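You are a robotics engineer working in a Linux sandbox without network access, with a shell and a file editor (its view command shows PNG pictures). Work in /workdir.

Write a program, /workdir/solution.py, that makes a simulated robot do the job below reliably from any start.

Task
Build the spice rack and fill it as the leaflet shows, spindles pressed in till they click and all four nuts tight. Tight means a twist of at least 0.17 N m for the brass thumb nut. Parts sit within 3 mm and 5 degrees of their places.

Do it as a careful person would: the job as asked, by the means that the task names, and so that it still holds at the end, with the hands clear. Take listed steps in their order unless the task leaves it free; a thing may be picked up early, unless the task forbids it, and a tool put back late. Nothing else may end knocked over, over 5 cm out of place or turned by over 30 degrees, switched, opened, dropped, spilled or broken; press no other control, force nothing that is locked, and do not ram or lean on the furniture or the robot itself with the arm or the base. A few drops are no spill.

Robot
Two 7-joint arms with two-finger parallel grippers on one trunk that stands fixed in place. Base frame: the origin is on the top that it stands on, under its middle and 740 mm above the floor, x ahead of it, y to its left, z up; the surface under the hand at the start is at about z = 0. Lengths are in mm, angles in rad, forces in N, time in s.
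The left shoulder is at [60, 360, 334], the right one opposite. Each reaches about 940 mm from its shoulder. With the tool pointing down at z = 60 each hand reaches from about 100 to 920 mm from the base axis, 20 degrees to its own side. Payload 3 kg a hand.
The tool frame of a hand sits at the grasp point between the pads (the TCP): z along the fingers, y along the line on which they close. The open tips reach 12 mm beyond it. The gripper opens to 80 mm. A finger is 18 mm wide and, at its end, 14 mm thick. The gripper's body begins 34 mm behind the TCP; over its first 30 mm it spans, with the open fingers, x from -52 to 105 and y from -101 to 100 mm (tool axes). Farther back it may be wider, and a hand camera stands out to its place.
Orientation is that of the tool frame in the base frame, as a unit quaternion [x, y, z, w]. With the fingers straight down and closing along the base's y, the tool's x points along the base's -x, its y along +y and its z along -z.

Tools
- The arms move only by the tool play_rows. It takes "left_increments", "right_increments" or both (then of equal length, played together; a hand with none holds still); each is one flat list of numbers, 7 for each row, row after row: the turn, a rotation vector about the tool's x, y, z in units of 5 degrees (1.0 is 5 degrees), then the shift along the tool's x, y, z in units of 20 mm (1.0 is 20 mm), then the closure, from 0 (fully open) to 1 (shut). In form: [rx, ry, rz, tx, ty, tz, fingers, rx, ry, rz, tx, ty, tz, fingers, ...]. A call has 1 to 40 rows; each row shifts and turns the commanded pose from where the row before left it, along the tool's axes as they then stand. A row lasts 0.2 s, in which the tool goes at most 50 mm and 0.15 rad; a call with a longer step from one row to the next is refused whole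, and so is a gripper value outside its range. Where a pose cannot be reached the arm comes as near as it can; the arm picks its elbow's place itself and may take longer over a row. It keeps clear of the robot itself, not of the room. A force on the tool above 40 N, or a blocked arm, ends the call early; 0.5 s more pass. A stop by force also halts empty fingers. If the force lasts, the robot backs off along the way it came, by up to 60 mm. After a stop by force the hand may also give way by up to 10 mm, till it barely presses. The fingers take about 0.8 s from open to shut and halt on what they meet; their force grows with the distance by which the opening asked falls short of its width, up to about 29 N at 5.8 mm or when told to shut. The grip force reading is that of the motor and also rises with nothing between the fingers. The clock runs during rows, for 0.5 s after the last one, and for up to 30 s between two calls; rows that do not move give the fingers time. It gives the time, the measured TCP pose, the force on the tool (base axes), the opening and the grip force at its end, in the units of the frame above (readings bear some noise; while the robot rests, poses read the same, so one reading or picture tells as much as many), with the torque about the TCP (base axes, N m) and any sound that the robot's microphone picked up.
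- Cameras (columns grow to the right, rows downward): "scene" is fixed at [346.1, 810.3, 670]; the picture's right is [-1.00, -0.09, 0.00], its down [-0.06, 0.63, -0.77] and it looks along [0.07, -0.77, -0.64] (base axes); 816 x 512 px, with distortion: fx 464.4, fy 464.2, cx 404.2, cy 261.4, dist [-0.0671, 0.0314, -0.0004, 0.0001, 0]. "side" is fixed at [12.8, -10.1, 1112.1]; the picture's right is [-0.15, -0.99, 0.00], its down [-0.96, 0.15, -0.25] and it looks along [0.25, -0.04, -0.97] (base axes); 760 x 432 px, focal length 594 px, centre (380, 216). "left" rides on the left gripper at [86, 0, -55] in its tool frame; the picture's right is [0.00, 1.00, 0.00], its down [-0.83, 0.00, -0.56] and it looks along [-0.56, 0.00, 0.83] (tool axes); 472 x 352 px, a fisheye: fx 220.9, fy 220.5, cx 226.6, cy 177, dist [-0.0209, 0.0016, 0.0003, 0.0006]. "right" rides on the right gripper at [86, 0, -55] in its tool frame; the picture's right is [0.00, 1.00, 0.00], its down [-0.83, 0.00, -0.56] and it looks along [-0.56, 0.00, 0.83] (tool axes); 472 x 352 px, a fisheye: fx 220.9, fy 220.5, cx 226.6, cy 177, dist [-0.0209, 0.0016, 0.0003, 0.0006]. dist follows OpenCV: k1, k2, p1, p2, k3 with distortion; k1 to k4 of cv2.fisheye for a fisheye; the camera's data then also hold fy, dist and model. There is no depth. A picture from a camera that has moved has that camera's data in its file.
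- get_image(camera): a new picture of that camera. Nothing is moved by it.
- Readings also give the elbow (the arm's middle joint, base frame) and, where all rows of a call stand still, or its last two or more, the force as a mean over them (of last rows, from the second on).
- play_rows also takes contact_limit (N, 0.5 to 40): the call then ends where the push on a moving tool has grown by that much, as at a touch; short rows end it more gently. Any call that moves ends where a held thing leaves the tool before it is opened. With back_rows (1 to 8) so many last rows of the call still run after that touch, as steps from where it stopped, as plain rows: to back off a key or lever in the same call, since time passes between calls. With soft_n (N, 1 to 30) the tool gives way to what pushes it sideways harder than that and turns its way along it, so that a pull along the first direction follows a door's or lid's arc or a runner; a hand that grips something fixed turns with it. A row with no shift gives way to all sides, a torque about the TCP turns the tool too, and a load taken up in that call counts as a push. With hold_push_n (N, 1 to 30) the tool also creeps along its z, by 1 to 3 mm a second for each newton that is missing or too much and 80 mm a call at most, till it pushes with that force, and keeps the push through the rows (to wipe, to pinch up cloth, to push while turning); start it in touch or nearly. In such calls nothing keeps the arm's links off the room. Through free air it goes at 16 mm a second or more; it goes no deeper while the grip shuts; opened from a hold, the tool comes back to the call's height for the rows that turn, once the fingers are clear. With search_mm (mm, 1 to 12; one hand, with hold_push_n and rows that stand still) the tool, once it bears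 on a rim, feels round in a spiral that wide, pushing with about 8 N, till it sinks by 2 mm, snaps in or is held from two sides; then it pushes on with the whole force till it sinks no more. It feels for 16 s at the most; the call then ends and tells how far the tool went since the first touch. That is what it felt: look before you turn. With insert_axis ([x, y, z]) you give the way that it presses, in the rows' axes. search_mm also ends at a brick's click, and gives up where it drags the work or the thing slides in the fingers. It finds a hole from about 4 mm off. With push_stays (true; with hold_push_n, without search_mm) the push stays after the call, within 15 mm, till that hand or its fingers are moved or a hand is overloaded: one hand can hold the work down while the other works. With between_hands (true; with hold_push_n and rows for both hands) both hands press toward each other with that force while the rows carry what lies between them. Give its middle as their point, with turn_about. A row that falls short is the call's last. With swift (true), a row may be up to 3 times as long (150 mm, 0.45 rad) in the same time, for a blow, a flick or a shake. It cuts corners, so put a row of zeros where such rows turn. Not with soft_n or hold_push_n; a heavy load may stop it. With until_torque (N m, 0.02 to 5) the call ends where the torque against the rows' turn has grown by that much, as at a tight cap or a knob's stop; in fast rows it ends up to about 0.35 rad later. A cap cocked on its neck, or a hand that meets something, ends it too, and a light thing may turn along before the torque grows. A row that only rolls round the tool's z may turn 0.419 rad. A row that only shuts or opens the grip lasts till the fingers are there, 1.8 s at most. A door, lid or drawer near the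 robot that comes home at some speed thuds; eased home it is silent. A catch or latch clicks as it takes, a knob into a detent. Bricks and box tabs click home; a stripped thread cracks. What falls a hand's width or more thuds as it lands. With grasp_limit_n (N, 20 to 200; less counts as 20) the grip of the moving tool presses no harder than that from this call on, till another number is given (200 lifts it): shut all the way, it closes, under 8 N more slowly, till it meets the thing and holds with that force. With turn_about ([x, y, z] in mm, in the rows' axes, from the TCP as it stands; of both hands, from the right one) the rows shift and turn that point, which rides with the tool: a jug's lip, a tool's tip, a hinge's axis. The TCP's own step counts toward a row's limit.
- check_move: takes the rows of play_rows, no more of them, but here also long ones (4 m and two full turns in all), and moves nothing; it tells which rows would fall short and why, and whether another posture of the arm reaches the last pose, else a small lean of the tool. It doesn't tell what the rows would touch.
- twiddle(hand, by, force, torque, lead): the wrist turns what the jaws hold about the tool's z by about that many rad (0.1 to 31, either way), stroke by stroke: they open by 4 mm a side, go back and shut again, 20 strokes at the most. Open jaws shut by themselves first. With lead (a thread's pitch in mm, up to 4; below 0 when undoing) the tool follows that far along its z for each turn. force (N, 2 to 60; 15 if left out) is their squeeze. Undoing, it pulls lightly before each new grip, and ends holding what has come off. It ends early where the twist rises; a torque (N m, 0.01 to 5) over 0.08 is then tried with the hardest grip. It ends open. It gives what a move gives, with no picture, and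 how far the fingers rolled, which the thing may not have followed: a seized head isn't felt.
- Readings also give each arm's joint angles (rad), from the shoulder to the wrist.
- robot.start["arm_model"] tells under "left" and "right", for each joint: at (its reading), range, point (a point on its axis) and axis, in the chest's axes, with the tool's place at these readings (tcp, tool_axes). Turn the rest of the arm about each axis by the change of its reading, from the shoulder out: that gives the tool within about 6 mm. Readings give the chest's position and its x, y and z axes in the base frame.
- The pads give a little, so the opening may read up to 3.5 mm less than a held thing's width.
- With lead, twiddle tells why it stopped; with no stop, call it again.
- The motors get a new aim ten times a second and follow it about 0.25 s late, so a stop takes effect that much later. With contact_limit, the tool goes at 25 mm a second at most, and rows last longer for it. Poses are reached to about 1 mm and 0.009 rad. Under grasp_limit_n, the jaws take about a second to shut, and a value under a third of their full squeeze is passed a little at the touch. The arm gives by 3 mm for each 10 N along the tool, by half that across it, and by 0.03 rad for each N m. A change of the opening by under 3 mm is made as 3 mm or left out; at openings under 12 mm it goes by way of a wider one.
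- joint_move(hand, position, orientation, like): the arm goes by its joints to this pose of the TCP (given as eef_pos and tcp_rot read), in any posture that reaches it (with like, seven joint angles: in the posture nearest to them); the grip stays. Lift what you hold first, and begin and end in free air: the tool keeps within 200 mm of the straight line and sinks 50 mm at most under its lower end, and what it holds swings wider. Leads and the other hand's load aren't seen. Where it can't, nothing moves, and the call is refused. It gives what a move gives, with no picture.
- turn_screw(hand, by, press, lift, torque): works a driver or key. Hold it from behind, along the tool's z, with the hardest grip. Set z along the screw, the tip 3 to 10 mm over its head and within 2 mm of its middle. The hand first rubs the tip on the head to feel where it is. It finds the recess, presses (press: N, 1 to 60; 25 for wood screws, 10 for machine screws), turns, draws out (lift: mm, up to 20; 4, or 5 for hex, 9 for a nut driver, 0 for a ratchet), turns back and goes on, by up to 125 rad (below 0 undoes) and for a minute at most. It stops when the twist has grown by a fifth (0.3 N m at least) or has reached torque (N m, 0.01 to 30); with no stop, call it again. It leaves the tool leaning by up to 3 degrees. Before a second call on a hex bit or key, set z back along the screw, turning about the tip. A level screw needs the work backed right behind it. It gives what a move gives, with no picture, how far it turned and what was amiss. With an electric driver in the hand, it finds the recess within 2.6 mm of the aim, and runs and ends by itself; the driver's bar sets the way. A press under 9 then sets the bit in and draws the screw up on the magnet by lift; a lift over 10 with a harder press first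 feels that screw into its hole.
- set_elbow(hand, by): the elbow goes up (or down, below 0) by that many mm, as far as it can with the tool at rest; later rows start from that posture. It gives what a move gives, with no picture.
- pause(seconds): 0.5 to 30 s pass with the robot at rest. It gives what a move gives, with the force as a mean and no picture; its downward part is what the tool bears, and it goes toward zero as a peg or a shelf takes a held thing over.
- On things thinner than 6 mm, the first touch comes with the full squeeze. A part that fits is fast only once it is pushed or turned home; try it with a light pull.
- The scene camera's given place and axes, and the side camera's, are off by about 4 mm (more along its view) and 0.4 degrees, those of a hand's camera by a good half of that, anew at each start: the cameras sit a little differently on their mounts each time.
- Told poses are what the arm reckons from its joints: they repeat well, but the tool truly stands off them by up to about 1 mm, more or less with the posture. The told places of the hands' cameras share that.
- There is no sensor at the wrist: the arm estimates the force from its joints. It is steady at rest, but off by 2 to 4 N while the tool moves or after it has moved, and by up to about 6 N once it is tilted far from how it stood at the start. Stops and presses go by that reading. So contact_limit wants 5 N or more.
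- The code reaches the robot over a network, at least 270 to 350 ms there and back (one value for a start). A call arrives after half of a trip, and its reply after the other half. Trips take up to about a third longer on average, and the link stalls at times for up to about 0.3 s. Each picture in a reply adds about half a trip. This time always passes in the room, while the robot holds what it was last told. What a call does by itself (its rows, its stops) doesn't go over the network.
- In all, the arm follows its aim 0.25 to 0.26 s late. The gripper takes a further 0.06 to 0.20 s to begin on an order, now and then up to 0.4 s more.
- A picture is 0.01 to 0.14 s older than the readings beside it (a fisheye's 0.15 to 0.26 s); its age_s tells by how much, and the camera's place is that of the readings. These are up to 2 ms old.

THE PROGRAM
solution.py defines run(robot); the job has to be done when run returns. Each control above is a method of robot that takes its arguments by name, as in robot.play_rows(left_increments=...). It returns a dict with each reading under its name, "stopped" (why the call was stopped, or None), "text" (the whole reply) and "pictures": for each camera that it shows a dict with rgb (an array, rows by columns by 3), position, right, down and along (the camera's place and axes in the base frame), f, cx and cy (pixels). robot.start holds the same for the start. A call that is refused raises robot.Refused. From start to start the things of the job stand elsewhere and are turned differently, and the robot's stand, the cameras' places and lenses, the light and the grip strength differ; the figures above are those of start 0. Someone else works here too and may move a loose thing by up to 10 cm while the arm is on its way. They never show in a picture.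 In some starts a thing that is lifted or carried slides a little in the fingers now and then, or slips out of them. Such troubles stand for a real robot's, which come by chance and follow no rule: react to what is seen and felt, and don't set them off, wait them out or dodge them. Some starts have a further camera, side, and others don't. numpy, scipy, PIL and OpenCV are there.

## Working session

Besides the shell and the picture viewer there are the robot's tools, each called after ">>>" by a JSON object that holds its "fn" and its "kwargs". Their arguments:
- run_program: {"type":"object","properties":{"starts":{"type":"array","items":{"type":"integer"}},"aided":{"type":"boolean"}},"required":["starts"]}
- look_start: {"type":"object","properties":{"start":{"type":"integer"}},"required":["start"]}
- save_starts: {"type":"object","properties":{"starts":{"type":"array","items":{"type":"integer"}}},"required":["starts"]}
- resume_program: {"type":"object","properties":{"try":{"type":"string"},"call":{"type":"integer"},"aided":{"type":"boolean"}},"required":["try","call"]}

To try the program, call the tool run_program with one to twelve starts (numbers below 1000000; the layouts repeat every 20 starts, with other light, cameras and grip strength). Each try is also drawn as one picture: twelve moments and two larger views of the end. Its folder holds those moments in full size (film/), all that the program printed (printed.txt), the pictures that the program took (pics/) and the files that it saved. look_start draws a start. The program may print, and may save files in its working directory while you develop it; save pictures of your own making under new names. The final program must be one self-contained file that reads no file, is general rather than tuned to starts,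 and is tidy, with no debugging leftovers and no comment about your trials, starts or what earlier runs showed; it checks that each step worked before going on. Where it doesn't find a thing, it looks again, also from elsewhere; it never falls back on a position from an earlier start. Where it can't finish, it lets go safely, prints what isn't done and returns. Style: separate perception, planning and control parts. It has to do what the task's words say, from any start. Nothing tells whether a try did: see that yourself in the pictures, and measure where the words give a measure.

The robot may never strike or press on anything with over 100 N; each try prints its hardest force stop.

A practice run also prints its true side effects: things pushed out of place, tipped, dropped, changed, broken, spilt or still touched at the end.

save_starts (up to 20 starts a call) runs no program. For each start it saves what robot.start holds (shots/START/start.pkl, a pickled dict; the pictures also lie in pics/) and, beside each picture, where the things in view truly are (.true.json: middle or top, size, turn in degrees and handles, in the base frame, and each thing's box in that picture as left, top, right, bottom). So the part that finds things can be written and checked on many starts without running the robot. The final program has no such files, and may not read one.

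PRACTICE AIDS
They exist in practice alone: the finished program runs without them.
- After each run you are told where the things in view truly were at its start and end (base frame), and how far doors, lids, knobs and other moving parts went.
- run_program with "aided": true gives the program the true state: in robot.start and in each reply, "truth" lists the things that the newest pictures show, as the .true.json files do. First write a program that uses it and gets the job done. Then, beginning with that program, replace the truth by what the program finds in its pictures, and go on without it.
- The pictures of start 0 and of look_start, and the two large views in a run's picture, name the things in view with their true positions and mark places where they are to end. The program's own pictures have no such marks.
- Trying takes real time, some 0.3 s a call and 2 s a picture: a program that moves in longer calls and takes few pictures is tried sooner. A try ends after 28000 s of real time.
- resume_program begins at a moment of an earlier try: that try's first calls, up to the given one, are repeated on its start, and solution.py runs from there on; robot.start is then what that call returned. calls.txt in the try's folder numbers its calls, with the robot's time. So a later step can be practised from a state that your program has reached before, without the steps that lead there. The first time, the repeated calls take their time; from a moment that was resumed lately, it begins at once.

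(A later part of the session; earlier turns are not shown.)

```bash
cd /workdir && cat src/h_job.py src/g_control.py
```

```text
# ======================================================================================================
# The job
# ======================================================================================================

ATTEMPTS = 7
RUN_DOWN_TORQUE, FINAL_TORQUES, THREAD_LEAD = 0.12, (0.26, 0.22, 0.2), 1.0


class Changed(Setback):
    """The table or the load is not as the plan took it to be."""
    weight = 0.4


class Lost(Setback):
    """A look over the whole table did not show a thing."""
    weight = 2.5


class Blocked(Setback):
    """The load cannot be set down where it was meant to go."""


@contextmanager
def blaming(arm, stop):
    """Makes later plans shun the stop's posture if the moves there go wrong."""
    try:
        yield
    except Changed:
        raise
    except Setback as setback:
        arm.chain.failed += [stop.postures[1]] * (3 if isinstance(setback, Refusal) else 1)
        raise


class Job:
    """Carries out the leaflet's steps and checks each of them."""

    def __init__(self, robot):
        readings = dict(robot.start)
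        self.arms = left, right = [Arm(robot, name, readings) for name in ('left', 'right')]
        left.other, right.other = right, left
        self.bench = Bench(POLE + left.chain.stand + right.chain.stand)
        self.planner, self.navigator = Planner(self.arms, self.bench), Navigator(self.bench)
        self.seats, self.filled, self.misfits, self.berth = seats_of(COLOURS), [], 0, None

    # Getting about and looking

    def go(self, arm, posture):
        if np.abs(arm.posture - posture).max() > 0.01:
            route = self.navigator.route(arm, posture)
            if route is None:
                raise Setback(f'the {arm.name} arm finds no way')
            arm.follow(route)

    def make_way(self, arm, postures):
        for rest in self.navigator.ways_aside(arm, postures, arm.hand()):
            route = self.navigator.route(arm.other, rest)
            if route is not None:
                return arm.other.follow(route)

    def view_from(self, arm, posture):
        """The view from a posture, in a list that is empty if the arm cannot get there."""
        route = None if posture is None else self.navigator.route(arm, posture)
        if route is None:
            return []
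        arm.follow(route)
        return [arm.look()]

    def look_round(self, arm, stop, point):
        """Looks at a point from the side, and then from above the stop, where the arm stays."""
        views = self.view_from(arm, self.navigator.side_view(arm, stop.postures[0], point))
        self.go(arm, stop.postures[0])
        return views + [arm.look()]

    def survey(self, wanted):
        """Looks over the table from above, and from further places as long as a wanted thing is missing."""
        views = []
        for spots in self.navigator.lookouts():
            for arm in self.arms:
                side = np.sign(arm.chain.shoulder[1])
                self.make_way(arm, [resting_postures(arm.chain)[5]])
                for x, y in spots:
                    views += self.view_from(arm, self.navigator.lookout(arm, x, side * y))
            self.bench.take_stock(views, wanted)
            if not any(thing.missing for thing in wanted):
                return views
        raise Lost('not found: ' + ', '.join(thing.kind for thing in wanted if thing.missing))

    def get_bearings(self):
        """Finds everything, and learns from the shelf how each hand's camera truly sits."""
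        bench = self.bench
        for arm in self.arms:
            arm.line(raised(arm.tool, max(LOOKOUT_HEIGHT - arm.tool[2, 3], 0)), 45)
        views = self.survey(bench.landmarks)
        close = []
        for arm in self.arms[::-1]:
            postures = self.navigator.round_of(arm, bench.shelf.frame)
            if len(postures):
                self.make_way(arm, postures)
                own = [view for posture in postures for view in self.view_from(arm, posture)]
                if len(own) > 2:
                    self.relocate(own, bench.shelf)
                    bench.calibrate(own)
                    if not arm.lens.is_calibrated:
                        raise Changed('the outline of the shelf was not made out')
                close += own
        bench.refine(bench.loose(), views)
        bench.take_stock(views, bench.things)
        if bench.missing():
            views += self.survey(bench.things)
        bench.tell_apart(close or views, views)
        self.seats = seats_of(bench.jar_order)
        return True

    def relocate(self, views, target, point=None):
        """Brings the bench up to date from the views; nothing that they should show may be gone."""
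        for thing in self.bench.follow_up(views, target, point):
            raise Changed(f'the {thing.kind} is not where it was')

    def confirm(self, arm, planned, tool, opening, thing):
        """Makes sure that a pose of the tool, as the last look has it, is still near the plan and free."""
        distance, angle = apart(planned, tool)
        gap = self.planner.space(arm, thing).hand_gaps(tool[None], hand_spheres(opening))[0]
        if distance > 15 or angle > 0.15 or gap < 0.5:
            raise Changed('the way down is not as planned')

    # Taking up and setting down

    def approach(self, transfer):
        """Lowers the open jaws round a thing, after a look at how it stands; gives the pose that they were to take."""
        arm, thing, stop, hold = transfer.arm, transfer.thing, transfer.start, transfer.hold
        self.make_way(arm, [*stop.postures, *transfer.end.postures])
        if abs(arm.opening - hold.wide) > 3:
            arm.open_to(hold.wide)
        planned = stop.frame @ transfer.approach
        views = self.look_round(arm, stop, planned[:3, 3])
        self.relocate(views, thing.root, planned[:3, 3])
        self.bench.examine(thing, views)
        tool = min(thing.frame @ hold.turns @ transfer.approach, key=lambda variant: apart(variant, planned)[1])
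        self.confirm(arm, planned, tool, hold.wide, thing)
        arm.line(raised(tool, arm.aim[2, 3] - tool[2, 3]))
        touched = arm.line(tool, 10, contact_limit=12)
        if touched and apart(tool, arm.tool)[0] > (3 if thing.stance == UPRIGHT else 18):
            self.bench.not_there(thing)
            raise Setback(f'the fingers met something above the {thing.kind}')
        if touched or thing.kind == 'spindle' and thing.stance != UPRIGHT and arm.line(raised(tool, -5), 1.2, contact_limit=6):
            arm.line(raised(arm.tool, 0.5))
        return tool

    def take(self, transfer):
        arm, thing = transfer.arm, transfer.thing
        tool = self.approach(transfer)
        self.grip(transfer)
        miss = inverse(arm.tool) @ tool
        thing.fallen |= bool(arm.tool[2, 3] > tool[2, 3] + 4)
        note(f'  grip {arm.opening:.1f} miss {np.round(miss[:3, 3], 1)}', 3)
        self.berth = (thing.support, thing.place, thing.seat)
        arm.hold, arm.taken_from = transfer.hold, None if thing.support else thing.place
        self.bench.things.remove(thing)
        thing.place = shift(miss[0, 3], 0, miss[2, 3]) @ turn(y=rotation_vector(miss[:3, :3])[1]) @ inverse(transfer.grasp)
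        thing.support, thing.seat, arm.load = None, None, thing
        arm.line(raised(arm.aim, 20), 6)
        self.rise(arm, transfer.start)

    def grip(self, transfer):
        """Closes the jaws. They may catch a toppled part askew, which then still counts as fallen."""
        arm, thing, hold = transfer.arm, transfer.thing, transfer.hold
        arm.open_to(0)
        widest = hold.width + 3 if thing.stance == UPRIGHT else hold.wide - 4
        if not hold.width - 3 < arm.opening < widest:
            note(f'  grip {arm.opening:.1f}', 3)
            self.bench.not_there(thing)
            raise Setback(f'the jaws did not close on the {thing.kind}')
        thing.fallen = arm.opening > hold.width + 3

    def check_grip(self, arm):
        """Gives up a load that has left the jaws."""
        if arm.load and arm.opening < arm.hold.width - 5:
            thing, arm.load = arm.load, None
            self.bench.let_fall(thing, arm.tool @ thing.place, *self.berth)
            raise Changed(f'the {thing.kind} slipped out of the jaws')

    def measure_load(self, arm, views):
        """Sees whether the held part has slid or swung in the jaws."""
        place = self.bench.place_in_hand(arm.load, views)
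        if place is not None:
            arm.load.place = place
            for view in views:
                view.load = arm.held()

    def bring(self, arm, goal, seat=None):
        """Carries the load over its goal and looks; gives the stop there and the pose that the part is to take."""
        thing, bench, opening = arm.load, self.bench, arm.hold.loose
        grasp = inverse(thing.place)
        stop = self.planner.stops(arm, thing, arm.hold, goal, grasp[None], opening, seat, near=arm.posture)[0]
        if not np.isfinite(stop.cost):
            raise Blocked(f'the {thing.kind} cannot be set down as it is held')
        variant = inverse(bench.shelf.frame) @ stop.frame if seat else None
        point = raised(stop.frame, seat.entry if seat else 0)[:3, 3]
        with blaming(arm, stop):
            self.make_way(arm, stop.postures)
            views = self.look_round(arm, stop, point)
        self.check_grip(arm)
        self.measure_load(arm, views)
        self.relocate(views, bench.shelf if seat else None, point)
        frame = bench.shelf.frame @ variant if seat else stop.frame
        self.confirm(arm, stop.frame @ grasp, frame @ inverse(thing.place), opening, thing)
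        return stop, frame

    def lower(self, arm, frame, entry):
        """Lets the load down till it bears on something."""
        tool = frame @ inverse(arm.load.place)
        arm.line(raised(tool, arm.aim[2, 3] - tool[2, 3]))
        if not arm.line(raised(tool, entry + 10), 10, contact_limit=12):
            way = np.concatenate([np.arange(entry + 6, 7, -5), np.arange(6, -4.5, -2)])
            arm.play([raised(tool, height) for height in way], contact_limit=8)
        self.check_grip(arm)
        note(f'  down {np.round((inverse(frame) @ arm.tool @ arm.load.place)[:3, 3], 1)}', 3)

    @staticmethod
    def height(arm, frame):
        """How far above the frame the load stands."""
        return (arm.tool @ arm.load.place)[2, 3] - frame[2, 3]

    def let_go(self, arm, place, support=None, seat=None):
        thing, arm.load = arm.load, None
        thing.place, thing.support, thing.seat = place, support, seat
        self.bench.things.append(thing)
        arm.aim = raised(arm.tool, 0.5)
        arm.open_to(arm.hold.loose)
        return thing

    def rise(self, arm, stop):
        arm.line(raised(arm.aim, max(arm.chain.forward(stop.postures[0])[0, 2, 3] - arm.aim[2, 3], 5)), 20)
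        self.check_grip(arm)

    def put_by(self, arm, spot):
        """Sets the load down on the table."""
        stop, frame = self.bring(arm, spot)
        if not self.planner.has_room(arm.load, frame):
            raise Blocked('the spot on the table is taken')
        with blaming(arm, stop):
            self.lower(arm, frame, 0)
        if self.height(arm, frame) > (30 if arm.load.fallen else 12):
            self.rise(arm, stop)
            raise Blocked('the spot on the table is not free')
        thing = self.let_go(arm, spot)
        thing.place = thing.footing @ thing.bearing
        self.rise(arm, stop)

    def unload(self, arm, stance=None):
        """Puts the load down on any free spot."""
        for spot in self.planner.spots_for_load(arm, stance):
            with suppress(Blocked):
                return self.put_by(arm, spot)
        raise Setback(f'there is no place for the {arm.load.kind}')

    # Building

    def insert(self, arm, seat):
        """Puts the load into its seat and makes it fast there; a part that will not go in is put by, to be taken anew."""
        shelf = self.bench.shelf
        stop, frame = self.bring(arm, shelf.frame @ seat.place, seat)
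        self.berth = (shelf, raised(seat.place, seat.resting), seat)
        with blaming(arm, stop):
            arm.sounds.clear()
            self.lower(arm, frame, seat.entry)
            went_in = self.click_home(arm, frame, seat) if seat.kind == 'spindle' else self.settle(arm, frame, seat)
        if not went_in:
            self.misfits += 1
            arm.load.fallen = True
            arm.chain.failed.append(stop.postures[1])
            self.rise(arm, stop)
            if seat.kind not in UNSTEADY or self.misfits % 3 == 0:
                self.unload(arm)
            raise Setback(f'the {seat.kind} did not go in')
        grasp = inverse(arm.load.place)
        thing = self.let_go(arm, self.berth[1], shelf, seat)
        if seat.kind != 'nut' or can_twirl(grasp):
            self.make_fast(arm, thing, stop)
        self.rise(arm, stop)

    def feel_down(self, arm, frame, enough):
        """Feels for the way in wherever the load rests on a rim, till it is low enough or gets no lower."""
        before = np.inf
        while enough < self.height(arm, frame) < before - 1.5:
            before = self.height(arm, frame)
            arm.feel_in(10, min(4 + 2 * self.misfits, 9))
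            if self.height(arm, frame) > enough:
                arm.line(raised(arm.aim, -self.height(arm, frame) - 3), 4, contact_limit=8)
            self.check_grip(arm)
            note(f'  felt {np.round((inverse(frame) @ arm.tool @ arm.load.place)[:3, 3], 1)}', 2)

    def settle(self, arm, frame, seat):
        """Tells whether the load has come down on its seat."""
        self.feel_down(arm, frame, seat.resting + 1.3)
        return -3.5 < self.height(arm, frame) - seat.resting < 2.4

    def click_home(self, arm, frame, seat):
        """Presses a spindle whose peg has found its hole; tells whether it clicked."""
        self.feel_down(arm, frame, seat.entry - 3)
        for force in (25, 34):
            if not arm.heard_click() and self.height(arm, frame) < seat.entry - 3:
                arm.line(raised(arm.aim, -self.height(arm, frame) - 12), 2, contact_limit=force)
                note(f'  pushed {self.height(arm, frame):.1f}', 3)
        return arm.heard_click()

    def run_down(self, arm, nut):
        """Turns the nut between the jaws till it bears on the rail, with the hand following it down."""
        middle, stopped = arm.tool[:2, 3], ''
        for _ in range(4):
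            left = nut.place[2, 3] - nut.seat.place[2, 3]
            stopped, angle = arm.twiddle(min(2 * np.pi * left / THREAD_LEAD + 6, 16.0), RUN_DOWN_TORQUE, lead=THREAD_LEAD)
            nut.place = raised(nut.place, -min(angle / (2 * np.pi) * THREAD_LEAD, left))
            note(f'  nut {angle:.1f} {np.round(arm.tool[:3, 3] - (*middle, nut.frame[2, 3] + NUT_HEIGHT), 1)}', 3)
            across = np.zeros(2) if stopped else np.clip(middle - arm.tool[:2, 3], -3, 3)
            arm.line(shift(*across, nut.frame[2, 3] + NUT_HEIGHT - arm.tool[2, 3]) @ arm.aim)
            if stopped:
                break
        if 'twist' not in stopped or nut.place[2, 3] > nut.seat.place[2, 3] + 2:
            raise Setback('the nut did not run down')

    @staticmethod
    def tighten(arm):
        """Tightens the nut between the jaws with as high a torque as the pads will carry."""
        for torque in FINAL_TORQUES:
            stopped, _ = arm.twiddle(0.45, torque, force=60.0)
            if 'twist' in stopped:
                return
            if stopped:
                break
            arm.open_to(36)
            arm.quarter_roll()
        raise Setback('the nut did not come tight')

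    def make_fast(self, arm, thing, stop):
        """Finishes a step whose part is in its seat, between the jaws."""
        if thing.kind == 'nut':
            with blaming(arm, stop):
                self.run_down(arm, thing)
                self.tighten(arm)
        thing.place, thing.fitted = thing.seat.place, True
        self.filled.append(thing.seat)

    def carry_out(self, transfer):
        note(f'{transfer.thing.kind} by {transfer.arm.name} cost {transfer.cost:.1f} stance {transfer.thing.stance} tilt {tilt_of(DOWN @ transfer.start.frame @ transfer.grasp):.1f}>{tilt_of(DOWN @ transfer.end.frame @ transfer.grasp):.1f} x {transfer.grasp[0, 3]:.0f}' + ('' if transfer.seat else f' to {np.round(transfer.end.frame[:2, 3])}'), 2)
        arm, thing = transfer.arm, transfer.thing
        if thing.kind == 'nut' and thing.seat and thing.seat is transfer.seat:
            with blaming(arm, transfer.start):
                self.approach(transfer)
                self.grip(transfer)
            self.make_fast(arm, thing, transfer.start)
            return self.rise(arm, transfer.start)
        stance = thing.stance
        with blaming(arm, transfer.start):
            self.take(transfer)
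        if thing.fallen and stance != UPRIGHT:
            self.unload(arm, stance)
        elif transfer.seat:
            self.insert(arm, transfer.seat)
        else:
            self.put_by(arm, transfer.goal)

    # The order of the work

    def persist(self, step):
        """Repeats a step, getting clear after each setback, till it says that it is done."""
        setbacks = 0
        for _ in range(4 * ATTEMPTS):
            try:
                if step():
                    return
            except Setback as setback:
                note(f'SETBACK {setback}', 1)
                setbacks += setback.weight
                if setbacks >= ATTEMPTS:
                    raise
                self.get_clear()
        raise Setback('too many moves were needed')

    def get_clear(self):
        """Opens jaws that hold nothing, and lifts both hands above the parts."""
        for arm in self.arms:
            with suppress(Setback):
                self.check_grip(arm)
            with suppress(Setback):
                arm.aim = arm.tool
                if not arm.load and arm.closure > 0.95:
                    arm.open_to(max(arm.opening + 14, 30))
                hand = arm.hand()
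                lowest = (carry(arm.tool, hand[:, :3])[:, 2] - hand[:, 3]).min()
                if lowest < CEILING - 15:
                    arm.line(raised(arm.aim, CEILING - lowest), 15)

    def regroup(self):
        """Empties the hands and finds what has gone astray."""
        for arm in self.arms:
            if arm.load:
                self.unload(arm)
        if self.bench.missing():
            self.survey(self.bench.things)

    def move_shelf(self, site):
        self.regroup()
        transfer = self.planner.towards_site(site)
        if transfer:
            self.carry_out(transfer)
        return transfer is None or transfer.thing is self.bench.shelf

    def free_parts(self):
        self.regroup()
        transfer = self.planner.hemmed_in(self.seats)
        if transfer:
            self.carry_out(transfer)
        return transfer is None

    def fill(self, seat):
        if seat not in self.filled:
            bearer = next((arm for arm in self.arms if arm.load and arm.load.kind == seat.kind), None)
            if bearer:
                if self.bench.missing():
                    self.survey(self.bench.things)
                try:
                    self.insert(bearer, seat)
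                except Blocked:
                    self.unload(bearer)
            else:
                self.regroup()
                transfer = self.planner.next_transfer(seat)
                if transfer is None:
                    raise Setback(f'no hand gets the {seat.kind} to its place')
                self.carry_out(transfer)
        return seat in self.filled

    def work(self):
        self.persist(self.get_bearings)
        site = self.planner.better_site(self.seats)
        with suppress(Setback):
            if site is not None:
                self.persist(lambda: self.move_shelf(site))
            self.persist(self.free_parts)
        for seat in self.seats:
            self.get_clear()
            self.persist(lambda: self.fill(seat))
            self.misfits = 0
            for arm in self.arms:
                arm.chain.failed.clear()

    def withdraw(self):
        """Puts down whatever is still held, and takes both hands away from the table."""
        for arm in 3 * self.arms:
            self.get_clear()
            with suppress(Setback):
                if arm.load:
                    self.unload(arm)
                self.go(arm, resting_postures(arm.chain)[0])


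def run(robot):
    job = Job(robot)
    try:
        job.work()
    except Setback as setback:
        print(f'Stopped, because {setback}.')
    finally:
        job.withdraw()
        undone = [seat.kind for seat in job.seats if seat not in job.filled]
        print('Not done: ' + ', '.join(undone) if undone else 'The rack is built and filled.')


# ======================================================================================================
# Control
# ======================================================================================================

class Setback(Exception):
    """A step did not work; it may be tried again after a new look. `weight` tells how many attempts that uses up."""
    weight = 1.0


class Refusal(Setback):
    """The robot would not make a move, or not all of it."""


class Arm:
    """One arm: its readings, its moves and its camera."""

    def __init__(self, robot, name, readings):
        self.robot, self.name, self.readings = robot, name, readings
        model = robot.start['arm_model'][name]
        self.chain = Chain(model, np.array(robot.start['chest position'], float))
        self.lens = Lens(robot.start['pictures'][name], self.tool)
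        self.aim = self.tool
        self.closure = 0.0
        self.other, self.sounds = None, []
        self.load, self.hold, self.taken_from = None, None, None

    def reading(self, name):
        return np.array(self.readings[f'{self.name}_{name}'], float)

    @property
    def tool(self):
        return pose(self.reading('eef_pos'), Rotation.from_quat(self.reading('tcp_rot')).as_matrix())

    @property
    def posture(self):
        return self.reading('joint angles')

    @property
    def opening(self):
        return float(self.reading('opening'))

    def hand(self):
        """The hand and what it holds, as spheres in the tool frame."""
        return np.concatenate([hand_spheres(self.opening)] + [solid.spheres() for solid in self.held()])

    def held(self):
        return self.load.solids() if self.load else []

    def body(self):
        return self.chain.filled(self.posture, self.hand())

    def call(self, control, **arguments):
        try:
            reply = getattr(self.robot, control)(**arguments)
        except self.robot.Refused as refusal:
            raise Refusal(f'{control} was refused: {refusal}')
        self.readings.update(reply)
        self.sounds.append(str(reply.get('heard') or ''))
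        return reply

    def heard_click(self):
        return any('snap' in sound or 'click' in sound for sound in self.sounds)

    def play(self, poses, **options):
        """Leads the tool through the poses, one row each; tells whether a touch that the options ask for ended that."""
        for first in range(0, len(poses), 40):
            rows = []
            for goal in poses[first:first + 40]:
                step = inverse(self.aim) @ goal
                rows += [*rotation_vector(step[:3, :3]) / np.radians(5), *step[:3, 3] / 20, self.closure]
                self.aim = goal
            reply = self.call('play_rows', **{f'{self.name}_increments': [float(v) for v in rows]}, **options)
            distance, angle = apart(self.aim, self.tool)
            fell_short = 'out of reach' in reply['text'] and (distance > 2.5 or angle > 0.03)
            if reply['stopped'] or fell_short:
                self.aim = self.tool
                if options and reply['stopped'] and not any(word in reply['stopped'] for word in ('held thing', 'blocked')):
                    return True
                raise self._failure(reply)
        return False

    def line(self, goal, step=30.0, **options):
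        """Moves the tool straight to a pose, by at most `step` in each row; tells what `play` tells."""
        start = self.aim
        spin = rotation_vector(start[:3, :3].T @ goal[:3, :3])
        count = int(max(apart(start, goal)[0] / step, np.linalg.norm(spin) / 0.12)) + 1
        shares = np.arange(1, count + 1) / count
        return self.play([pose(start[:3, 3] + s * (goal[:3, 3] - start[:3, 3]), (start @ turn(*s * spin))[:3, :3])
                          for s in shares], **options)

    def follow(self, postures):
        """Goes by the joints through the postures, in legs that keep the tool near their chords.

        A leg that cannot be finished is gone back along, so that the arm is not left in a tight place.
        """
        for goal in postures:
            start = self.posture
            path = self.chain.forward(np.linspace(start, goal, 9))[:, :3, 3]
            bow = np.linalg.norm(path - np.linspace(path[0], path[-1], 9), axis=1).max()
            legs = np.linspace(start, goal, int(max(np.sqrt(bow / 45), np.abs(goal - start)[:6].max() / 1.6)) + 2)
            for before, posture in zip(legs, legs[1:]):
                try:
                    self._swing(posture)
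                except Setback:
                    self.chain.failed.append(self.posture)
                    with suppress(Setback):
                        self._swing(before)
                    raise

    def _swing(self, posture):
        tool = self.chain.forward(posture)[0]
        try:
            reply = self.call('joint_move', hand=self.name, position=tool[:3, 3].tolist(), like=posture.tolist(),
                              orientation=Rotation.from_matrix(tool[:3, :3]).as_quat().tolist())
        except Refusal:
            way = self.chain.forward(np.linspace(self.posture, posture, 60))
            pace = max(apart(*pair)[0] / 25 + apart(*pair)[1] / 0.12 for pair in zip(way, way[1:]))
            self.play(way[::-max(int(1 / max(pace, 0.01)), 1)][::-1])
            return
        self.aim = tool
        if reply['stopped'] or apart(tool, self.tool)[0] > 8:
            self.aim = self.tool
            raise self._failure(reply)

    def _failure(self, reply):
        if reply['stopped']:
            return Setback(f'the {self.name} arm did not get there: {reply["stopped"]}')
        return Refusal(f'a pose was out of reach of the {self.name} arm')

    def open_to(self, width):
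        self.closure = float(np.clip(1 - width / 80, 0, 1))
        self.play([self.aim])

    def look(self):
        picture = self.call('get_image', camera=self.name)['pictures'][self.name]
        own = self.body()[:(self.chain.links <= 3).sum()]
        return View(picture, self.lens, self.tool, self.opening, np.concatenate([own, self.other.body()]), self.held())

    def feel_in(self, push, radius):
        """Feels round in a spiral for the hole that the held thing rests beside."""
        self.play([self.aim] * 2, hold_push_n=push, search_mm=radius, insert_axis=(-self.aim[2, :3]).tolist())
        self.aim = self.tool

    def quarter_roll(self):
        """Turns the hand about its own axis, the way that the wrist has more room."""
        way = np.sign(self.chain.low[6] + self.chain.high[6] - 2 * self.posture[6]) * self.chain.roll_sense
        self.line(self.aim @ turn(z=way * np.pi / 2))

    def twiddle(self, by, torque, **options):
        """Turns what stands between the jaws; tells why that was stopped, if it was, and how far the fingers rolled."""
        reply = self.call('twiddle', hand=self.name, by=by, torque=torque, **options)
        self.aim, self.closure = self.tool, 1 - self.opening / 80
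        return reply['stopped'] or '', abs(float(reply.get('fingers rolled') or 0))
```

```bash
cd /workdir && cat src/e_planning.py && cat dev/mc.py dev/common.py
```

```text
# ======================================================================================================
# Planning: free space, postures and routes
# ======================================================================================================

POLE = [cylinder(52, (0, 70)), box((-130, 76), 60, (0, 140)),
        cylinder(26, (0, 1000)).moved(shift(z=120) @ turn(y=-0.23))]
WALL = box((725, 900), 4000, (-100, 2000))
FROM_ITSELF = {'link': 14.0, 'hand': 32.0, 'camera': 21.0, 'finger': 6.0}
FROM_POLE, FROM_OTHER_ARM, FROM_OTHER_COLUMN, TCP_FROM_COLUMNS = 6.0, 52.0, 42.0, 130.0


def gap_to_solids(centres, radii, solids):
    """The least gap between any solid and the spheres of each row."""
    gaps = np.full(len(centres), 200.0)
    low, high = centres.min((0, 1)), centres.max((0, 1))
    for solid in solids:
        middle = solid.frame[:3, 3]
        if np.linalg.norm(middle - np.clip(middle, low, high)) - np.linalg.norm(solid.half) < 60 + np.max(radii):
            gaps = np.minimum(gaps, (solid.distance(centres) - radii).min(1))
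    return gaps


def gap_to_spheres(centres, radii, others, other_radii):
    squares = ((centres ** 2).sum(-1)[:, :, None] + (others ** 2).sum(-1)[:, None]
               - 2 * centres @ others.transpose(0, 2, 1))
    return (np.sqrt(np.maximum(squares, 0)) - radii[:, None] - other_radii).min((1, 2))


def shortfall(value, least, ample):
    """Nothing for an ample value, rising to 1 at the least allowed, infinite below that."""
    return np.where(value < least, np.inf, np.clip((ample - value) / (ample - least), 0, 1) ** 2)


def joint_strain(chain, postures):
    """How near postures are to the joints' limits or to one that failed, and how far from a plain elbow-up one.

    Rows pull a wrist that is turned over back towards the plain posture, so such postures are the last resort.
    """
    strain = (shortfall(chain.slack(postures).min(-1), 0.06, 0.3) + shortfall(postures[..., 3], 0.62, 1.0)
              + 0.3 * np.abs(postures[..., [2, 4]]).sum(-1) + 4 * ramp(np.abs(postures[..., 4]), 1.3, 2.0))
    for failed in chain.failed:
        strain = strain + 1.5 * np.exp(-(posture_distance(postures, failed) / 0.45) ** 2)
    return np.where(np.isnan(strain), np.inf, strain)


def posture_distance(first, second):
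    return np.linalg.norm((first - second) * (1, 1, 0.8, 0.8, 0.5, 0.5, 0.2), axis=-1)


class Space:
    """What one arm has to keep clear of: things, the table, itself and the other arm."""

    def __init__(self, chain, other, things, other_spheres=None):
        self.chain, self.things, self.other = chain, list(things), other_spheres
        self.stands = chain.stand + other.stand
        self.column = [other.stand[1], cylinder(60, (274, 400), x=other.shoulder[0], y=other.shoulder[1])]
        self.axes = [Solid(stand[1].frame, stand[1].half * (0, 0, 1), True) for stand in (chain.stand, other.stand)]

    def hand_gaps(self, tools, hand):
        """Gap from the hand's body and fingers to the things, for tool poses alone."""
        centres = hand[:, :3] @ tools[:, :3, :3].transpose(0, 2, 1) + tools[:, None, :3, 3]
        body = hand[:, 2] < -30
        above = (centres[:, body, 2] - hand[body, 3]).min(1)
        return np.minimum(gap_to_solids(centres, hand[:, 3], self.things), above)

    def gaps(self, postures, hand):
        """Gaps of the hand to the room and of the links to the room, and the room to spare within the robot itself."""
        chain = self.chain
        links, tool = chain.spheres(postures, hand)
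        radii, far = chain.body[:, 3], chain.links >= 2
        of_hand = np.minimum(gap_to_solids(tool, hand[:, 3], self.things + [WALL]), (tool[..., 2] - hand[:, 3]).min(1))
        of_links = np.minimum(gap_to_solids(links[:, far], radii[far], self.things + [WALL]),
                              (links[..., 2] - radii).min(1))
        centres, order = np.concatenate([links, tool], 1), np.append(chain.links, np.full(len(hand), 6))
        margins = np.append(np.full(len(radii), FROM_ITSELF['link']),
                            np.select([hand[:, 2] > -30, hand[:, 0] > 40], [FROM_ITSELF['finger'], FROM_ITSELF['camera']],
                                      FROM_ITSELF['hand']))
        radii = np.append(radii, hand[:, 3])
        inner, far, outer = order <= 1, order >= 2, order >= 4
        spare = [gap_to_solids(centres[:, far], (radii + margins)[far], self.stands),
                 gap_to_solids(centres[:, far], radii[far] + FROM_POLE, POLE),
                 gap_to_solids(centres[:, far], radii[far] + FROM_OTHER_COLUMN, self.column),
                 gap_to_solids(chain.forward(postures)[:, None, :3, 3], TCP_FROM_COLUMNS, self.axes),
                 gap_to_spheres(centres[:, outer], (radii + margins)[outer], centres[:, inner], radii[inner])]
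        if self.other is not None:
            spare.append(gap_to_spheres(centres, radii + FROM_OTHER_ARM, self.other[None, :, :3], self.other[:, 3]))
        return of_hand, of_links, np.min(spare, 0)

    def strain(self, postures, hand):
        """How awkward each posture is; infinite where it cannot be used."""
        _, of_links, spare = self.gaps(postures, hand)
        return shortfall(of_links, 10, 40) + 2.5 * shortfall(spare, 0, 35) + joint_strain(self.chain, postures)

    def reach(self, strokes, hand):
        """For each stroke (tool poses that follow each other), the easiest postures and their strain."""
        strokes = np.asarray(strokes)
        choices = self.chain.postures_for(strokes[:, 0])
        least = joint_strain(self.chain, choices)
        order = np.argsort(least, 1)
        best = np.zeros(strokes.shape[:2] + (7,))
        strains = np.full(len(strokes), np.inf)
        for ranks in (order[:, :1], order[:, 1:5], order[:, 5:24]):
            which, column = np.nonzero(np.take_along_axis(least, ranks, 1) < strains[:, None] - 0.1)
            postures = choices[which, ranks[which, column]][:, None]
            strain = np.zeros(len(which))
            for index in range(strokes.shape[1]):
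                if not len(which):
                    break
                solved, good = self.chain.solve(strokes[which, index], postures[:, -1], 10)
                good &= np.abs(solved - postures[:, -1]).max(1) < 1.0
                strain = np.maximum(strain, self.strain(solved, hand))
                good &= strain < strains[which]
                postures = np.concatenate([postures, solved[:, None]], 1)[good]
                which, strain = which[good], strain[good]
            for row, found, value in zip(which, postures, strain):
                if value < strains[row]:
                    best[row], strains[row] = found[1:], value
        return best, strains

    def route(self, start, goal, hand, margins, random):
        """Postures that lead from the start to the goal by straight joint moves, or None.

        Away from the two ends the route keeps the margins, which stand for the three kinds of gaps.
        """
        ends = np.array([start, goal])
        at_ends = np.array(self.gaps(ends, hand)).T
        lean = max(np.arccos(-self.chain.forward(ends)[:, 2, 2].clip(-1, 1)).max() + 0.25, 0.9)

        def clear(postures):
            away = np.abs(postures[:, None] - ends).max(2)[:, :, None]
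            needed = np.minimum((at_ends - 3 + np.multiply(margins, 2) * away).min(1), margins)
            upright = self.chain.forward(postures)[:, 2, 2] < -np.cos(lean)
            return (np.array(self.gaps(postures, hand)).T >= needed).all(1) & upright

        def free(first, second):
            return clear(np.linspace(first, second, int(np.abs(second - first).max() / 0.04) + 2)).all()

        if free(start, goal):
            return [goal]
        stops = self._stops(ends, random)
        nodes = np.concatenate([ends, stops[clear(stops)]])
        lengths = posture_distance(nodes[:, None], nodes) + 0.3
        known = set()
        for _ in range(250):
            before = dijkstra(np.where(np.isfinite(lengths), lengths, 0), indices=1, return_predecessors=True)[1]
            path = [0]
            while path[-1] > 1 or len(path) == 1:
                path.append(before[path[-1]])
            if path[-1] < 0:
                return None
            for edge in zip(path, path[1:]):
                if edge not in known and not free(nodes[edge[0]], nodes[edge[1]]):
                    lengths[edge] = lengths[edge[::-1]] = np.inf
                    break
                known.add(edge)
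            else:
                return list(nodes[path[1:]])
        return None

    def _stops(self, ends, random):
        """Postures to pass through: above both ends, above the way between them, and round about."""
        chain = self.chain
        shares = np.concatenate([np.repeat([0, 1], 14), random.uniform(0, 1, 24)])[:, None]
        postures = ends[0] + shares * (ends[1] - ends[0])
        goals = chain.forward(postures)
        goals[:, 2, 3] += np.resize([40, 80, 130, 200, 260], len(goals))
        loose = np.arange(len(goals)) % 14 >= 4
        goals[loose, :2, 3] += random.normal(0, 80, (loose.sum(), 2))
        raised = chain.solve(goals, postures)[0]
        choices = chain.postures_for(goals)
        easy = np.nan_to_num(choices[np.arange(len(goals)), joint_strain(chain, choices).argmin(1)])
        scattered = raised + random.normal(0, 0.25, raised.shape)
        return np.clip(np.concatenate([raised, easy[::2], scattered[::2]]), chain.low + 0.1, chain.high - 0.1)


def resting_postures(chain):
    """High, folded postures in which an arm is out of the other's way."""
    outward = np.sign(chain.shoulder[1]) * chain.sense
    return np.array([[outward * bearing, -0.45, 0, 1.75, 0, 1.6, -0.8] for bearing in (0.6, 0.0, 1.1, 1.6, 2.2, -0.5)])
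"mc.py KIND N SEED: share of fallen poses that the planner can recover"
from common import *
import sol,sys,time,glob,copy
kind,N,seed=sys.argv[1],int(sys.argv[2]),int(sys.argv[3]); rng=np.random.default_rng(seed)
CACHE='/workdir/dev/picks.pkl'
if not os.path.exists(CACHE):
    out=[]
    for d in sorted(glob.glob('/workdir/runs/025*')+glob.glob('/workdir/runs/027*')):
        run=d.split('/')[-1]; st=pickle.load(open(d+'/log.stream','rb')); recs=stream(d+'/states.stream'); seen=set()
        for a,b in zip(recs,recs[1:]):
            if a[1]=='follow' and b[1]=='load' and a[3] is not None and not any(r[3] for r in a[4]): out.append((run,a[0],b[3],a[3],a[4],{k:v for k,v in st.items() if k!='truth'} if not seen else None)); seen.add(1)
    pickle.dump(out,open(CACHE,'wb'))
P=pickle.load(open(CACHE,'rb')); ST={p[0]:p[5] for p in P if p[5]}
P=[p for p in P if kind in p[2] and p[4][p[3]][0] in (p[2],"holder") and all(abs(r[1][2,2])>.9 for r in p[4] if r[1] is not None)]
ok=0; n=0; only=[int(x) for x in os.environ.get('ONLY','').split(',') if x]
for trial in range(N):
    rng=np.random.default_rng([seed,trial])
    if only and trial not in only: continue
    run,call,k,ti,rows,_=P[rng.integers(len(P))]
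    class R: start=ST[run]
    J=sol.Job(R); B=J.bench; B.things=[]
    for row in rows:
        kk,p,s,m,f=row[:5]
        t={'leaflet':B.leaflet,'shelf':B.shelf,'holder':B.holder}.get(kk) or sol.Thing(kk); t.place,t.missing,t.fitted=p,m,f
        t.support={'shelf':B.shelf,'holder':B.holder}.get(s); B.things.append(t)
    t=B.things[ti] if B.things[ti].kind==k else [x for x in B.things if x.kind==k and x.support is B.holder][0]
    taken=[x for x in B.things if x.kind==k and x.support is B.shelf and x is not t]
    seat=[s for s in J.seats if s.kind==k and all(np.linalg.norm(s.place[:2,3]-x.place[:2,3])>5 for x in taken)][0]
    for x in taken: x.fitted=True
    a,b=t.frame[:2,3],(B.shelf.frame@seat.place)[:2,3]; t.support=None; t.seat=None; t.fitted=False
    stance=int(os.environ.get('STANCE',1))
    while True:
        c=a+(b-a)*(0 if rng.uniform()<.45 else rng.uniform())+rng.normal(0,45,2)
        t.place=sol.on_table(*c,rng.uniform(-np.pi,np.pi))@sol.STANCES[k][stance]
        sp=np.concatenate([s.spheres() for s in t.solids()])
        if sol.gap_to_solids(sp[None,:,:3],sp[:,3],B.solids(t)+B.fixed)[0]>-1.5: break
    if os.environ.get("HOOK"): exec(open(os.environ["HOOK"]).read()); continue
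    gap=sol.gap_to_solids(sp[None,:,:3],sp[:,3],B.shelf.solids())[0]; steps=[]; t0=time.time(); done=False; p0=t.place
    for step in range(6):
        tr=J.planner.next_transfer(seat)
        if tr is None: break
        steps.append(f'{"" if tr.thing is t else tr.thing.kind}{type(tr).__name__[0] if type(tr).__name__!="Transfer" else ""}{tr.cost:.0f}')
        if tr.seat:
            if tr.thing is t: done=True; break
            B.things.remove(tr.thing)
        else: tr.thing.place=tr.goal; tr.thing.place=tr.thing.footing@tr.thing.bearing
    n+=1; ok+=done
    if not done or os.environ.get('V'): print(trial,run[4:],call,np.round(c),'rack %.0f'%gap,'leaf %.0f'%sol.gap_to_solids(sp[None,:,:3],sp[:,3],B.leaflet.solids())[0],'hold %.0f'%sol.gap_to_solids(sp[None,:,:3],sp[:,3],B.holder.solids())[0],'base %.0f'%min(np.hypot(c[0]-60,abs(c[1])-360),np.hypot(*c)),steps,'OK' if done else 'FAIL','%.0fs'%(time.time()-t0),flush=True)
print(kind,ok,'of',n)
import pickle, json, glob, numpy as np, cv2
from PIL import Image
def load(s): return pickle.load(open(f'/workdir/shots/{s}/start.pkl','rb'))
def truth(s):
    T={}
    for f in glob.glob(f'/workdir/shots/{s}/pics/*.true.json'):
        for t in json.load(open(f))['things']:
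            T[(t['name'],tuple(t['centre']))]=t
    return sorted(T.values(),key=lambda t:t['name'])
def save(name,img,scale=1):
    if scale!=1: img=cv2.resize(img,None,fx=scale,fy=scale,interpolation=cv2.INTER_CUBIC)
    Image.fromarray(np.ascontiguousarray(img).astype(np.uint8)).save('/workdir/dev/'+name)
import os
def pic(run,n):
    f=sorted(glob.glob(f'/workdir/runs/{run}*/pics/{n:03d}_*.png'))[0] if isinstance(n,int) else glob.glob(f'/workdir/runs/{run}*/pics/{n}.png')[0]
    d=json.load(open(f[:-4]+'.json')); d={k:(np.array(v) if isinstance(v,list) else v) for k,v in d.items()}
    d['rgb']=np.array(Image.open(f).convert('RGB')); return d
def sheet(name,ims,cols=2,scale=2,labels=None):
    ims=[cv2.resize(i,None,fx=scale,fy=scale,interpolation=cv2.INTER_CUBIC) for i in ims]
    if labels:
        for i,l in zip(ims,labels): cv2.putText(i,str(l),(3,18),0,0.6,(255,0,255),2)
    H=max(i.shape[0] for i in ims);W=max(i.shape[1] for i in ims)
    ims=[np.pad(i,((0,H-i.shape[0]),(0,W-i.shape[1]),(0,0))) for i in ims]
    while len(ims)%cols: ims.append(ims[0]*0)
    save(name,np.vstack([np.hstack(ims[i:i+cols]) for i in range(0,len(ims),cols)]))
def project(c,P):
    P=np.asarray(P,float)-c['position']
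    x,y,z=P@c['right'],P@c['down'],P@c['along']
    if c.get('model')=='fisheye':
        r=np.hypot(x,y)+1e-12; th=np.arctan2(r,z); k=c['dist']; t2=th*th
        s=th*(1+t2*(k[0]+t2*(k[1]+t2*(k[2]+t2*k[3]))))/r
        a,b=x*s,y*s
    else:
        a,b=x/z,y/z
        if 'dist' in c:
            k1,k2,p1,p2,k3=c['dist']; r2=a*a+b*b; m=1+r2*(k1+r2*(k2+r2*k3))
            a,b=a*m+2*p1*a*b+p2*(r2+2*a*a), b*m+p1*(r2+2*b*b)+2*p2*a*b
    return np.stack([c['cx']+c['f']*a,c['cy']+c.get('fy',c['f'])*b],-1)
def plane(c,o,u,v,ur,vr,res):
    U,V=np.meshgrid(np.arange(ur[0],ur[1],res),np.arange(vr[1],vr[0],-res))
    P=np.array(o)+U[...,None]*np.array(u)+V[...,None]*np.array(v)
    q=project(c,P).astype(np.float32)
    return cv2.remap(c['rgb'],q[...,0],q[...,1],cv2.INTER_CUBIC)
def top(c,x,y,yaw,z,ur,vr,res,grid=10):
    a=np.radians(yaw); im=plane(c,[x,y,z],[np.cos(a),np.sin(a),0],[-np.sin(a),np.cos(a),0],ur,vr,res)
    if grid:
      for u in range(int(np.ceil(ur[0]/grid))*grid,ur[1],grid):
        for v in range(int(np.ceil(vr[0]/grid))*grid,vr[1],grid):
            cv2.circle(im,(int(round((u-ur[0])/res)),int(round((vr[1]-v)/res))),2 if u==0 or v==0 else 1,(0,0,255),-1)
    return im
from scipy.optimize import least_squares
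def tri(obs):
    r=least_squares(lambda P:np.concatenate([project(c,P)-np.array(u) for c,u in obs]),[300,0,50.])
    return np.round(r.x,1),np.round(np.abs(r.fun).max(),1)
def onz(c,u,z):
    r=least_squares(lambda P:project(c,[P[0],P[1],z])-np.array(u),c['position'][:2]+c['along'][:2]*100); return np.round(r.x,1)
def stream(f):
    out=[]; f=open(f,'rb')
    while True:
        try: out.append(pickle.load(f))
        except Exception: return out
def log(run):
    if os.path.exists(f'/workdir/runs/{run}/log.stream'): o=stream(f'/workdir/runs/{run}/log.stream'); return o[0],o[1:]
    return pickle.load(open((glob.glob(f'/workdir/runs/{run}/log.pkl') or glob.glob(f'/workdir/runs/{run}*/log.pkl'))[0],'rb'))
def pics(run):
    return [list(r['pictures'].values())[0] for n,k,r in log(run)[1] if n=='get_image']
def views(run):
    import sol
    st,items=log(run); rd=dict(st)
    class R: start=st
    A={h:sol.Arm(R,h,rd) for h in('left','right')}; V=[]; A['left'].other=A['right']; A['right'].other=A['left']
    for i,(n,k,r) in enumerate(items):
        if isinstance(r,str): continue
        rd.update(r)
        if n=='get_image' and k['camera'] in A:
            a=A[k['camera']]; v=sol.View(r['pictures'][a.name],a.lens,a.tool,a.opening,np.concatenate([a.body()[:(a.chain.links<=3).sum()],a.other.body()])); v.name=a.name; v.call=i+1; v.truth=r.get('truth'); V.append(v)
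    return V,A,st
def draw(v,solids,others=(),scale=2,reach=3):
    import sol
    im=cv2.resize(v.rgb,None,fx=scale,fy=scale,interpolation=cv2.INTER_CUBIC)
    e=sol.Edges(v,list(solids),list(others)+v.hand(loaded=False),reach,{})
    m=e.misses(np.eye(4),None)
    for p,f,d in zip(v.pixels(e.points),e.found,m):
        cv2.circle(im,tuple(np.round((p+.5)*scale-.5).astype(int).tolist()),1,(0,255,0) if f and abs(d)<1.2 else (255,0,0) if f else (0,0,255),-1)
    return im
def rect(v,F,ur,vr,res,grid=10):
    "picture on the plane xy of frame F"
    import sol
    U,W=np.meshgrid(np.arange(ur[0],ur[1],res),np.arange(vr[1],vr[0],-res))
    q=v.pixels(sol.carry(F,np.stack([U,W,0*U],-1))).astype(np.float32)
    im=cv2.remap(v.rgb,q[...,0],q[...,1],cv2.INTER_CUBIC)
    for u in range(int(np.ceil(ur[0]/grid))*grid,int(ur[1]),grid):
        for w in range(int(np.ceil(vr[0]/grid))*grid,int(vr[1]),grid):
            cv2.circle(im,(int(round((u-ur[0])/res)),int(round((vr[1]-w)/res))),2 if u==0 or w==0 else 1,(0,0,255),-1)
    return im
def fitdims(make,p0,views,others=(),rounds=4,reach=(6,3,2,2)):
    "make(p)->solids; fits p by edges"
    import sol
    p=np.array(p0,float)
    for r in reach:
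        S=make(p); E=[]
        for v in views:
            for i,s in enumerate(S):
                if s.colour is None: continue
                rest=[sol.Solid(x.frame,x.half,x.is_round,None) if j!=i else x for j,x in enumerate(S)]
                e=sol.Edges(v,rest,list(others)+v.hand(),r,{}); E.append((i,e,s.local(e.points)/s.half))
        def res(q):
            S=make(q)
            return np.concatenate([(e.places-(e.normals*e.view.pixels(sol.carry(S[i].frame,l*S[i].half))).sum(1))[e.found] for i,e,l in E]+[(q-p0)*.02])
        o=least_squares(res,p,loss='cauchy',f_scale=r/4); p=o.x
    return np.round(p,2),round(float(np.median(np.abs(o.fun))),2)
def calibrated(run,S0,last=27):
    import sol
    V,A,st=views(run)
    for h in A:
        vs=[v for v in V if v.name==h and v.call<last and v.eye[2]<300]
        A[h].shelf=sol.Fit(sol.SHAPES['shelf'],S0,vs,[],sol.STANDING,(10,6,3,2,2),calibrate=True).frame
    return {v.call:v for v in V},A
NAMES={'rack shelf board':'shelf','gallery spindle':'spindle','brass thumb nut':'nut','paprika jar':'red jar','turmeric jar':'yellow jar','oregano jar':'green jar','pepper jar':'black jar'}
def true_things(s):
    import sol
    out=[]
    for t in truth(s%20):
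        k=NAMES.get(t['name'],t['name'])
        out.append(sol.Thing(k,sol.on_table(*t['centre'][:2],np.radians(t['yaw']+(90 if k=='end board' else 0)),t['foot_top_z'][0])))
        if k=='back board': out.append(sol.Thing('holder',out[-1].frame@sol.shift(z=-16)))
    return out
def state(run,call):
    "bench and views as they were at a follow_up/take_stock after the call"
    import sol
    V,A,st=views(run); rec=[r for r in stream(f'/workdir/runs/{run}/states.stream') if r[0]==call and r[1]!='load'][-1]
    B=sol.Bench(sol.POLE+A['left'].chain.stand+A['right'].chain.stand); B.things=[]
    for k,p,s,m,f,*fl in rec[4]:
        t={'leaflet':B.leaflet,'shelf':B.shelf,'holder':B.holder}.get(k) or sol.Thing(k); t.place,t.missing,t.fitted=p,m,f; t.fallen=bool(fl and fl[0])
        t.support={'shelf':B.shelf,'holder':B.holder}.get(s); B.things.append(t)
    vs=[v for v in V if v.call<=call][-rec[2]:]
    for v,(e,l) in zip(vs,rec[5]): v.lens.error=e; v.lens.is_calibrated=abs(e[0,3])>0; v.load=[sol.Solid(*x) for x in l]
    return B,vs,(B.things[rec[3]] if rec[3] is not None else None),A
def crop(v,p,size,im=None,scale=1):
    u=(v.pixels(np.array(p,float))+.5)*scale-.5; return cv2.getRectSubPix(v.rgb if im is None else im,(size*scale,size*scale),tuple(map(float,u)))
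def wire(v,solids,scale=3,im=None,col=(0,255,0)):
    import sol
    if im is None: im=cv2.resize(v.rgb,None,fx=scale,fy=scale,interpolation=cv2.INTER_CUBIC)
    for s in solids:
        P,_=sol.rim_of(s,v.eye,1.2)
        for p in v.pixels(P): cv2.circle(im,tuple(np.round((p+.5)*scale-.5).astype(int).tolist()),0,col,-1)
    return im
def states(run,tag='follow'):
    "yields (call, bench, views, target, arms) for each recorded state"
    import sol
    V,A,st=views(run)
    for rec in stream(f'/workdir/runs/{run}/states.stream'):
        if rec[1]!=tag: continue
        B=sol.Bench(sol.POLE+A['left'].chain.stand+A['right'].chain.stand); B.things=[]
        for row in rec[4]:
            k,p,s,m,f=row[:5]
            t={'leaflet':B.leaflet,'shelf':B.shelf,'holder':B.holder}.get(k) or sol.Thing(k); t.place,t.missing,t.fitted=p,m,f
            t.fallen=len(row)>5 and row[5]
            t.support={'shelf':B.shelf,'holder':B.holder}.get(s); B.things.append(t)
        vs=[v for v in V if v.call<=rec[0]][-rec[2]:]
        for v,(e,l) in zip(vs,rec[5]): v.lens.error=e; v.lens.is_calibrated=abs(e[0,3])>0; v.load=[sol.Solid(*x) for x in l]
        yield rec[0],B,vs,(B.things[rec[3]] if rec[3] is not None else None),A
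def error(thing,vs):
    "true minus believed, in the thing's axes; yaw; true tilt"
    import sol
    kind,frame=thing.kind,thing.frame
    if kind=='holder': kind,frame='back board',frame@sol.shift(z=16)
    T=[t for v in vs[::-1] for t in v.truth or [] if NAMES.get(t['name'],t['name'])==kind]
    if not T: return None
    t=min(T,key=lambda t:np.linalg.norm(frame[:2,3]-t['centre'][:2]))
    d=(t['yaw']+90*(kind=='end board')-np.degrees(sol.yaw_of(frame))+90)%180-90
    e=(np.array(t['centre'])-frame[:3,3])@frame[:3,:3]
    return np.array([e[0],e[1],0 if sol.SHAPES[kind][0].is_round else d]) if np.hypot(*e[:2])<110 else None
```

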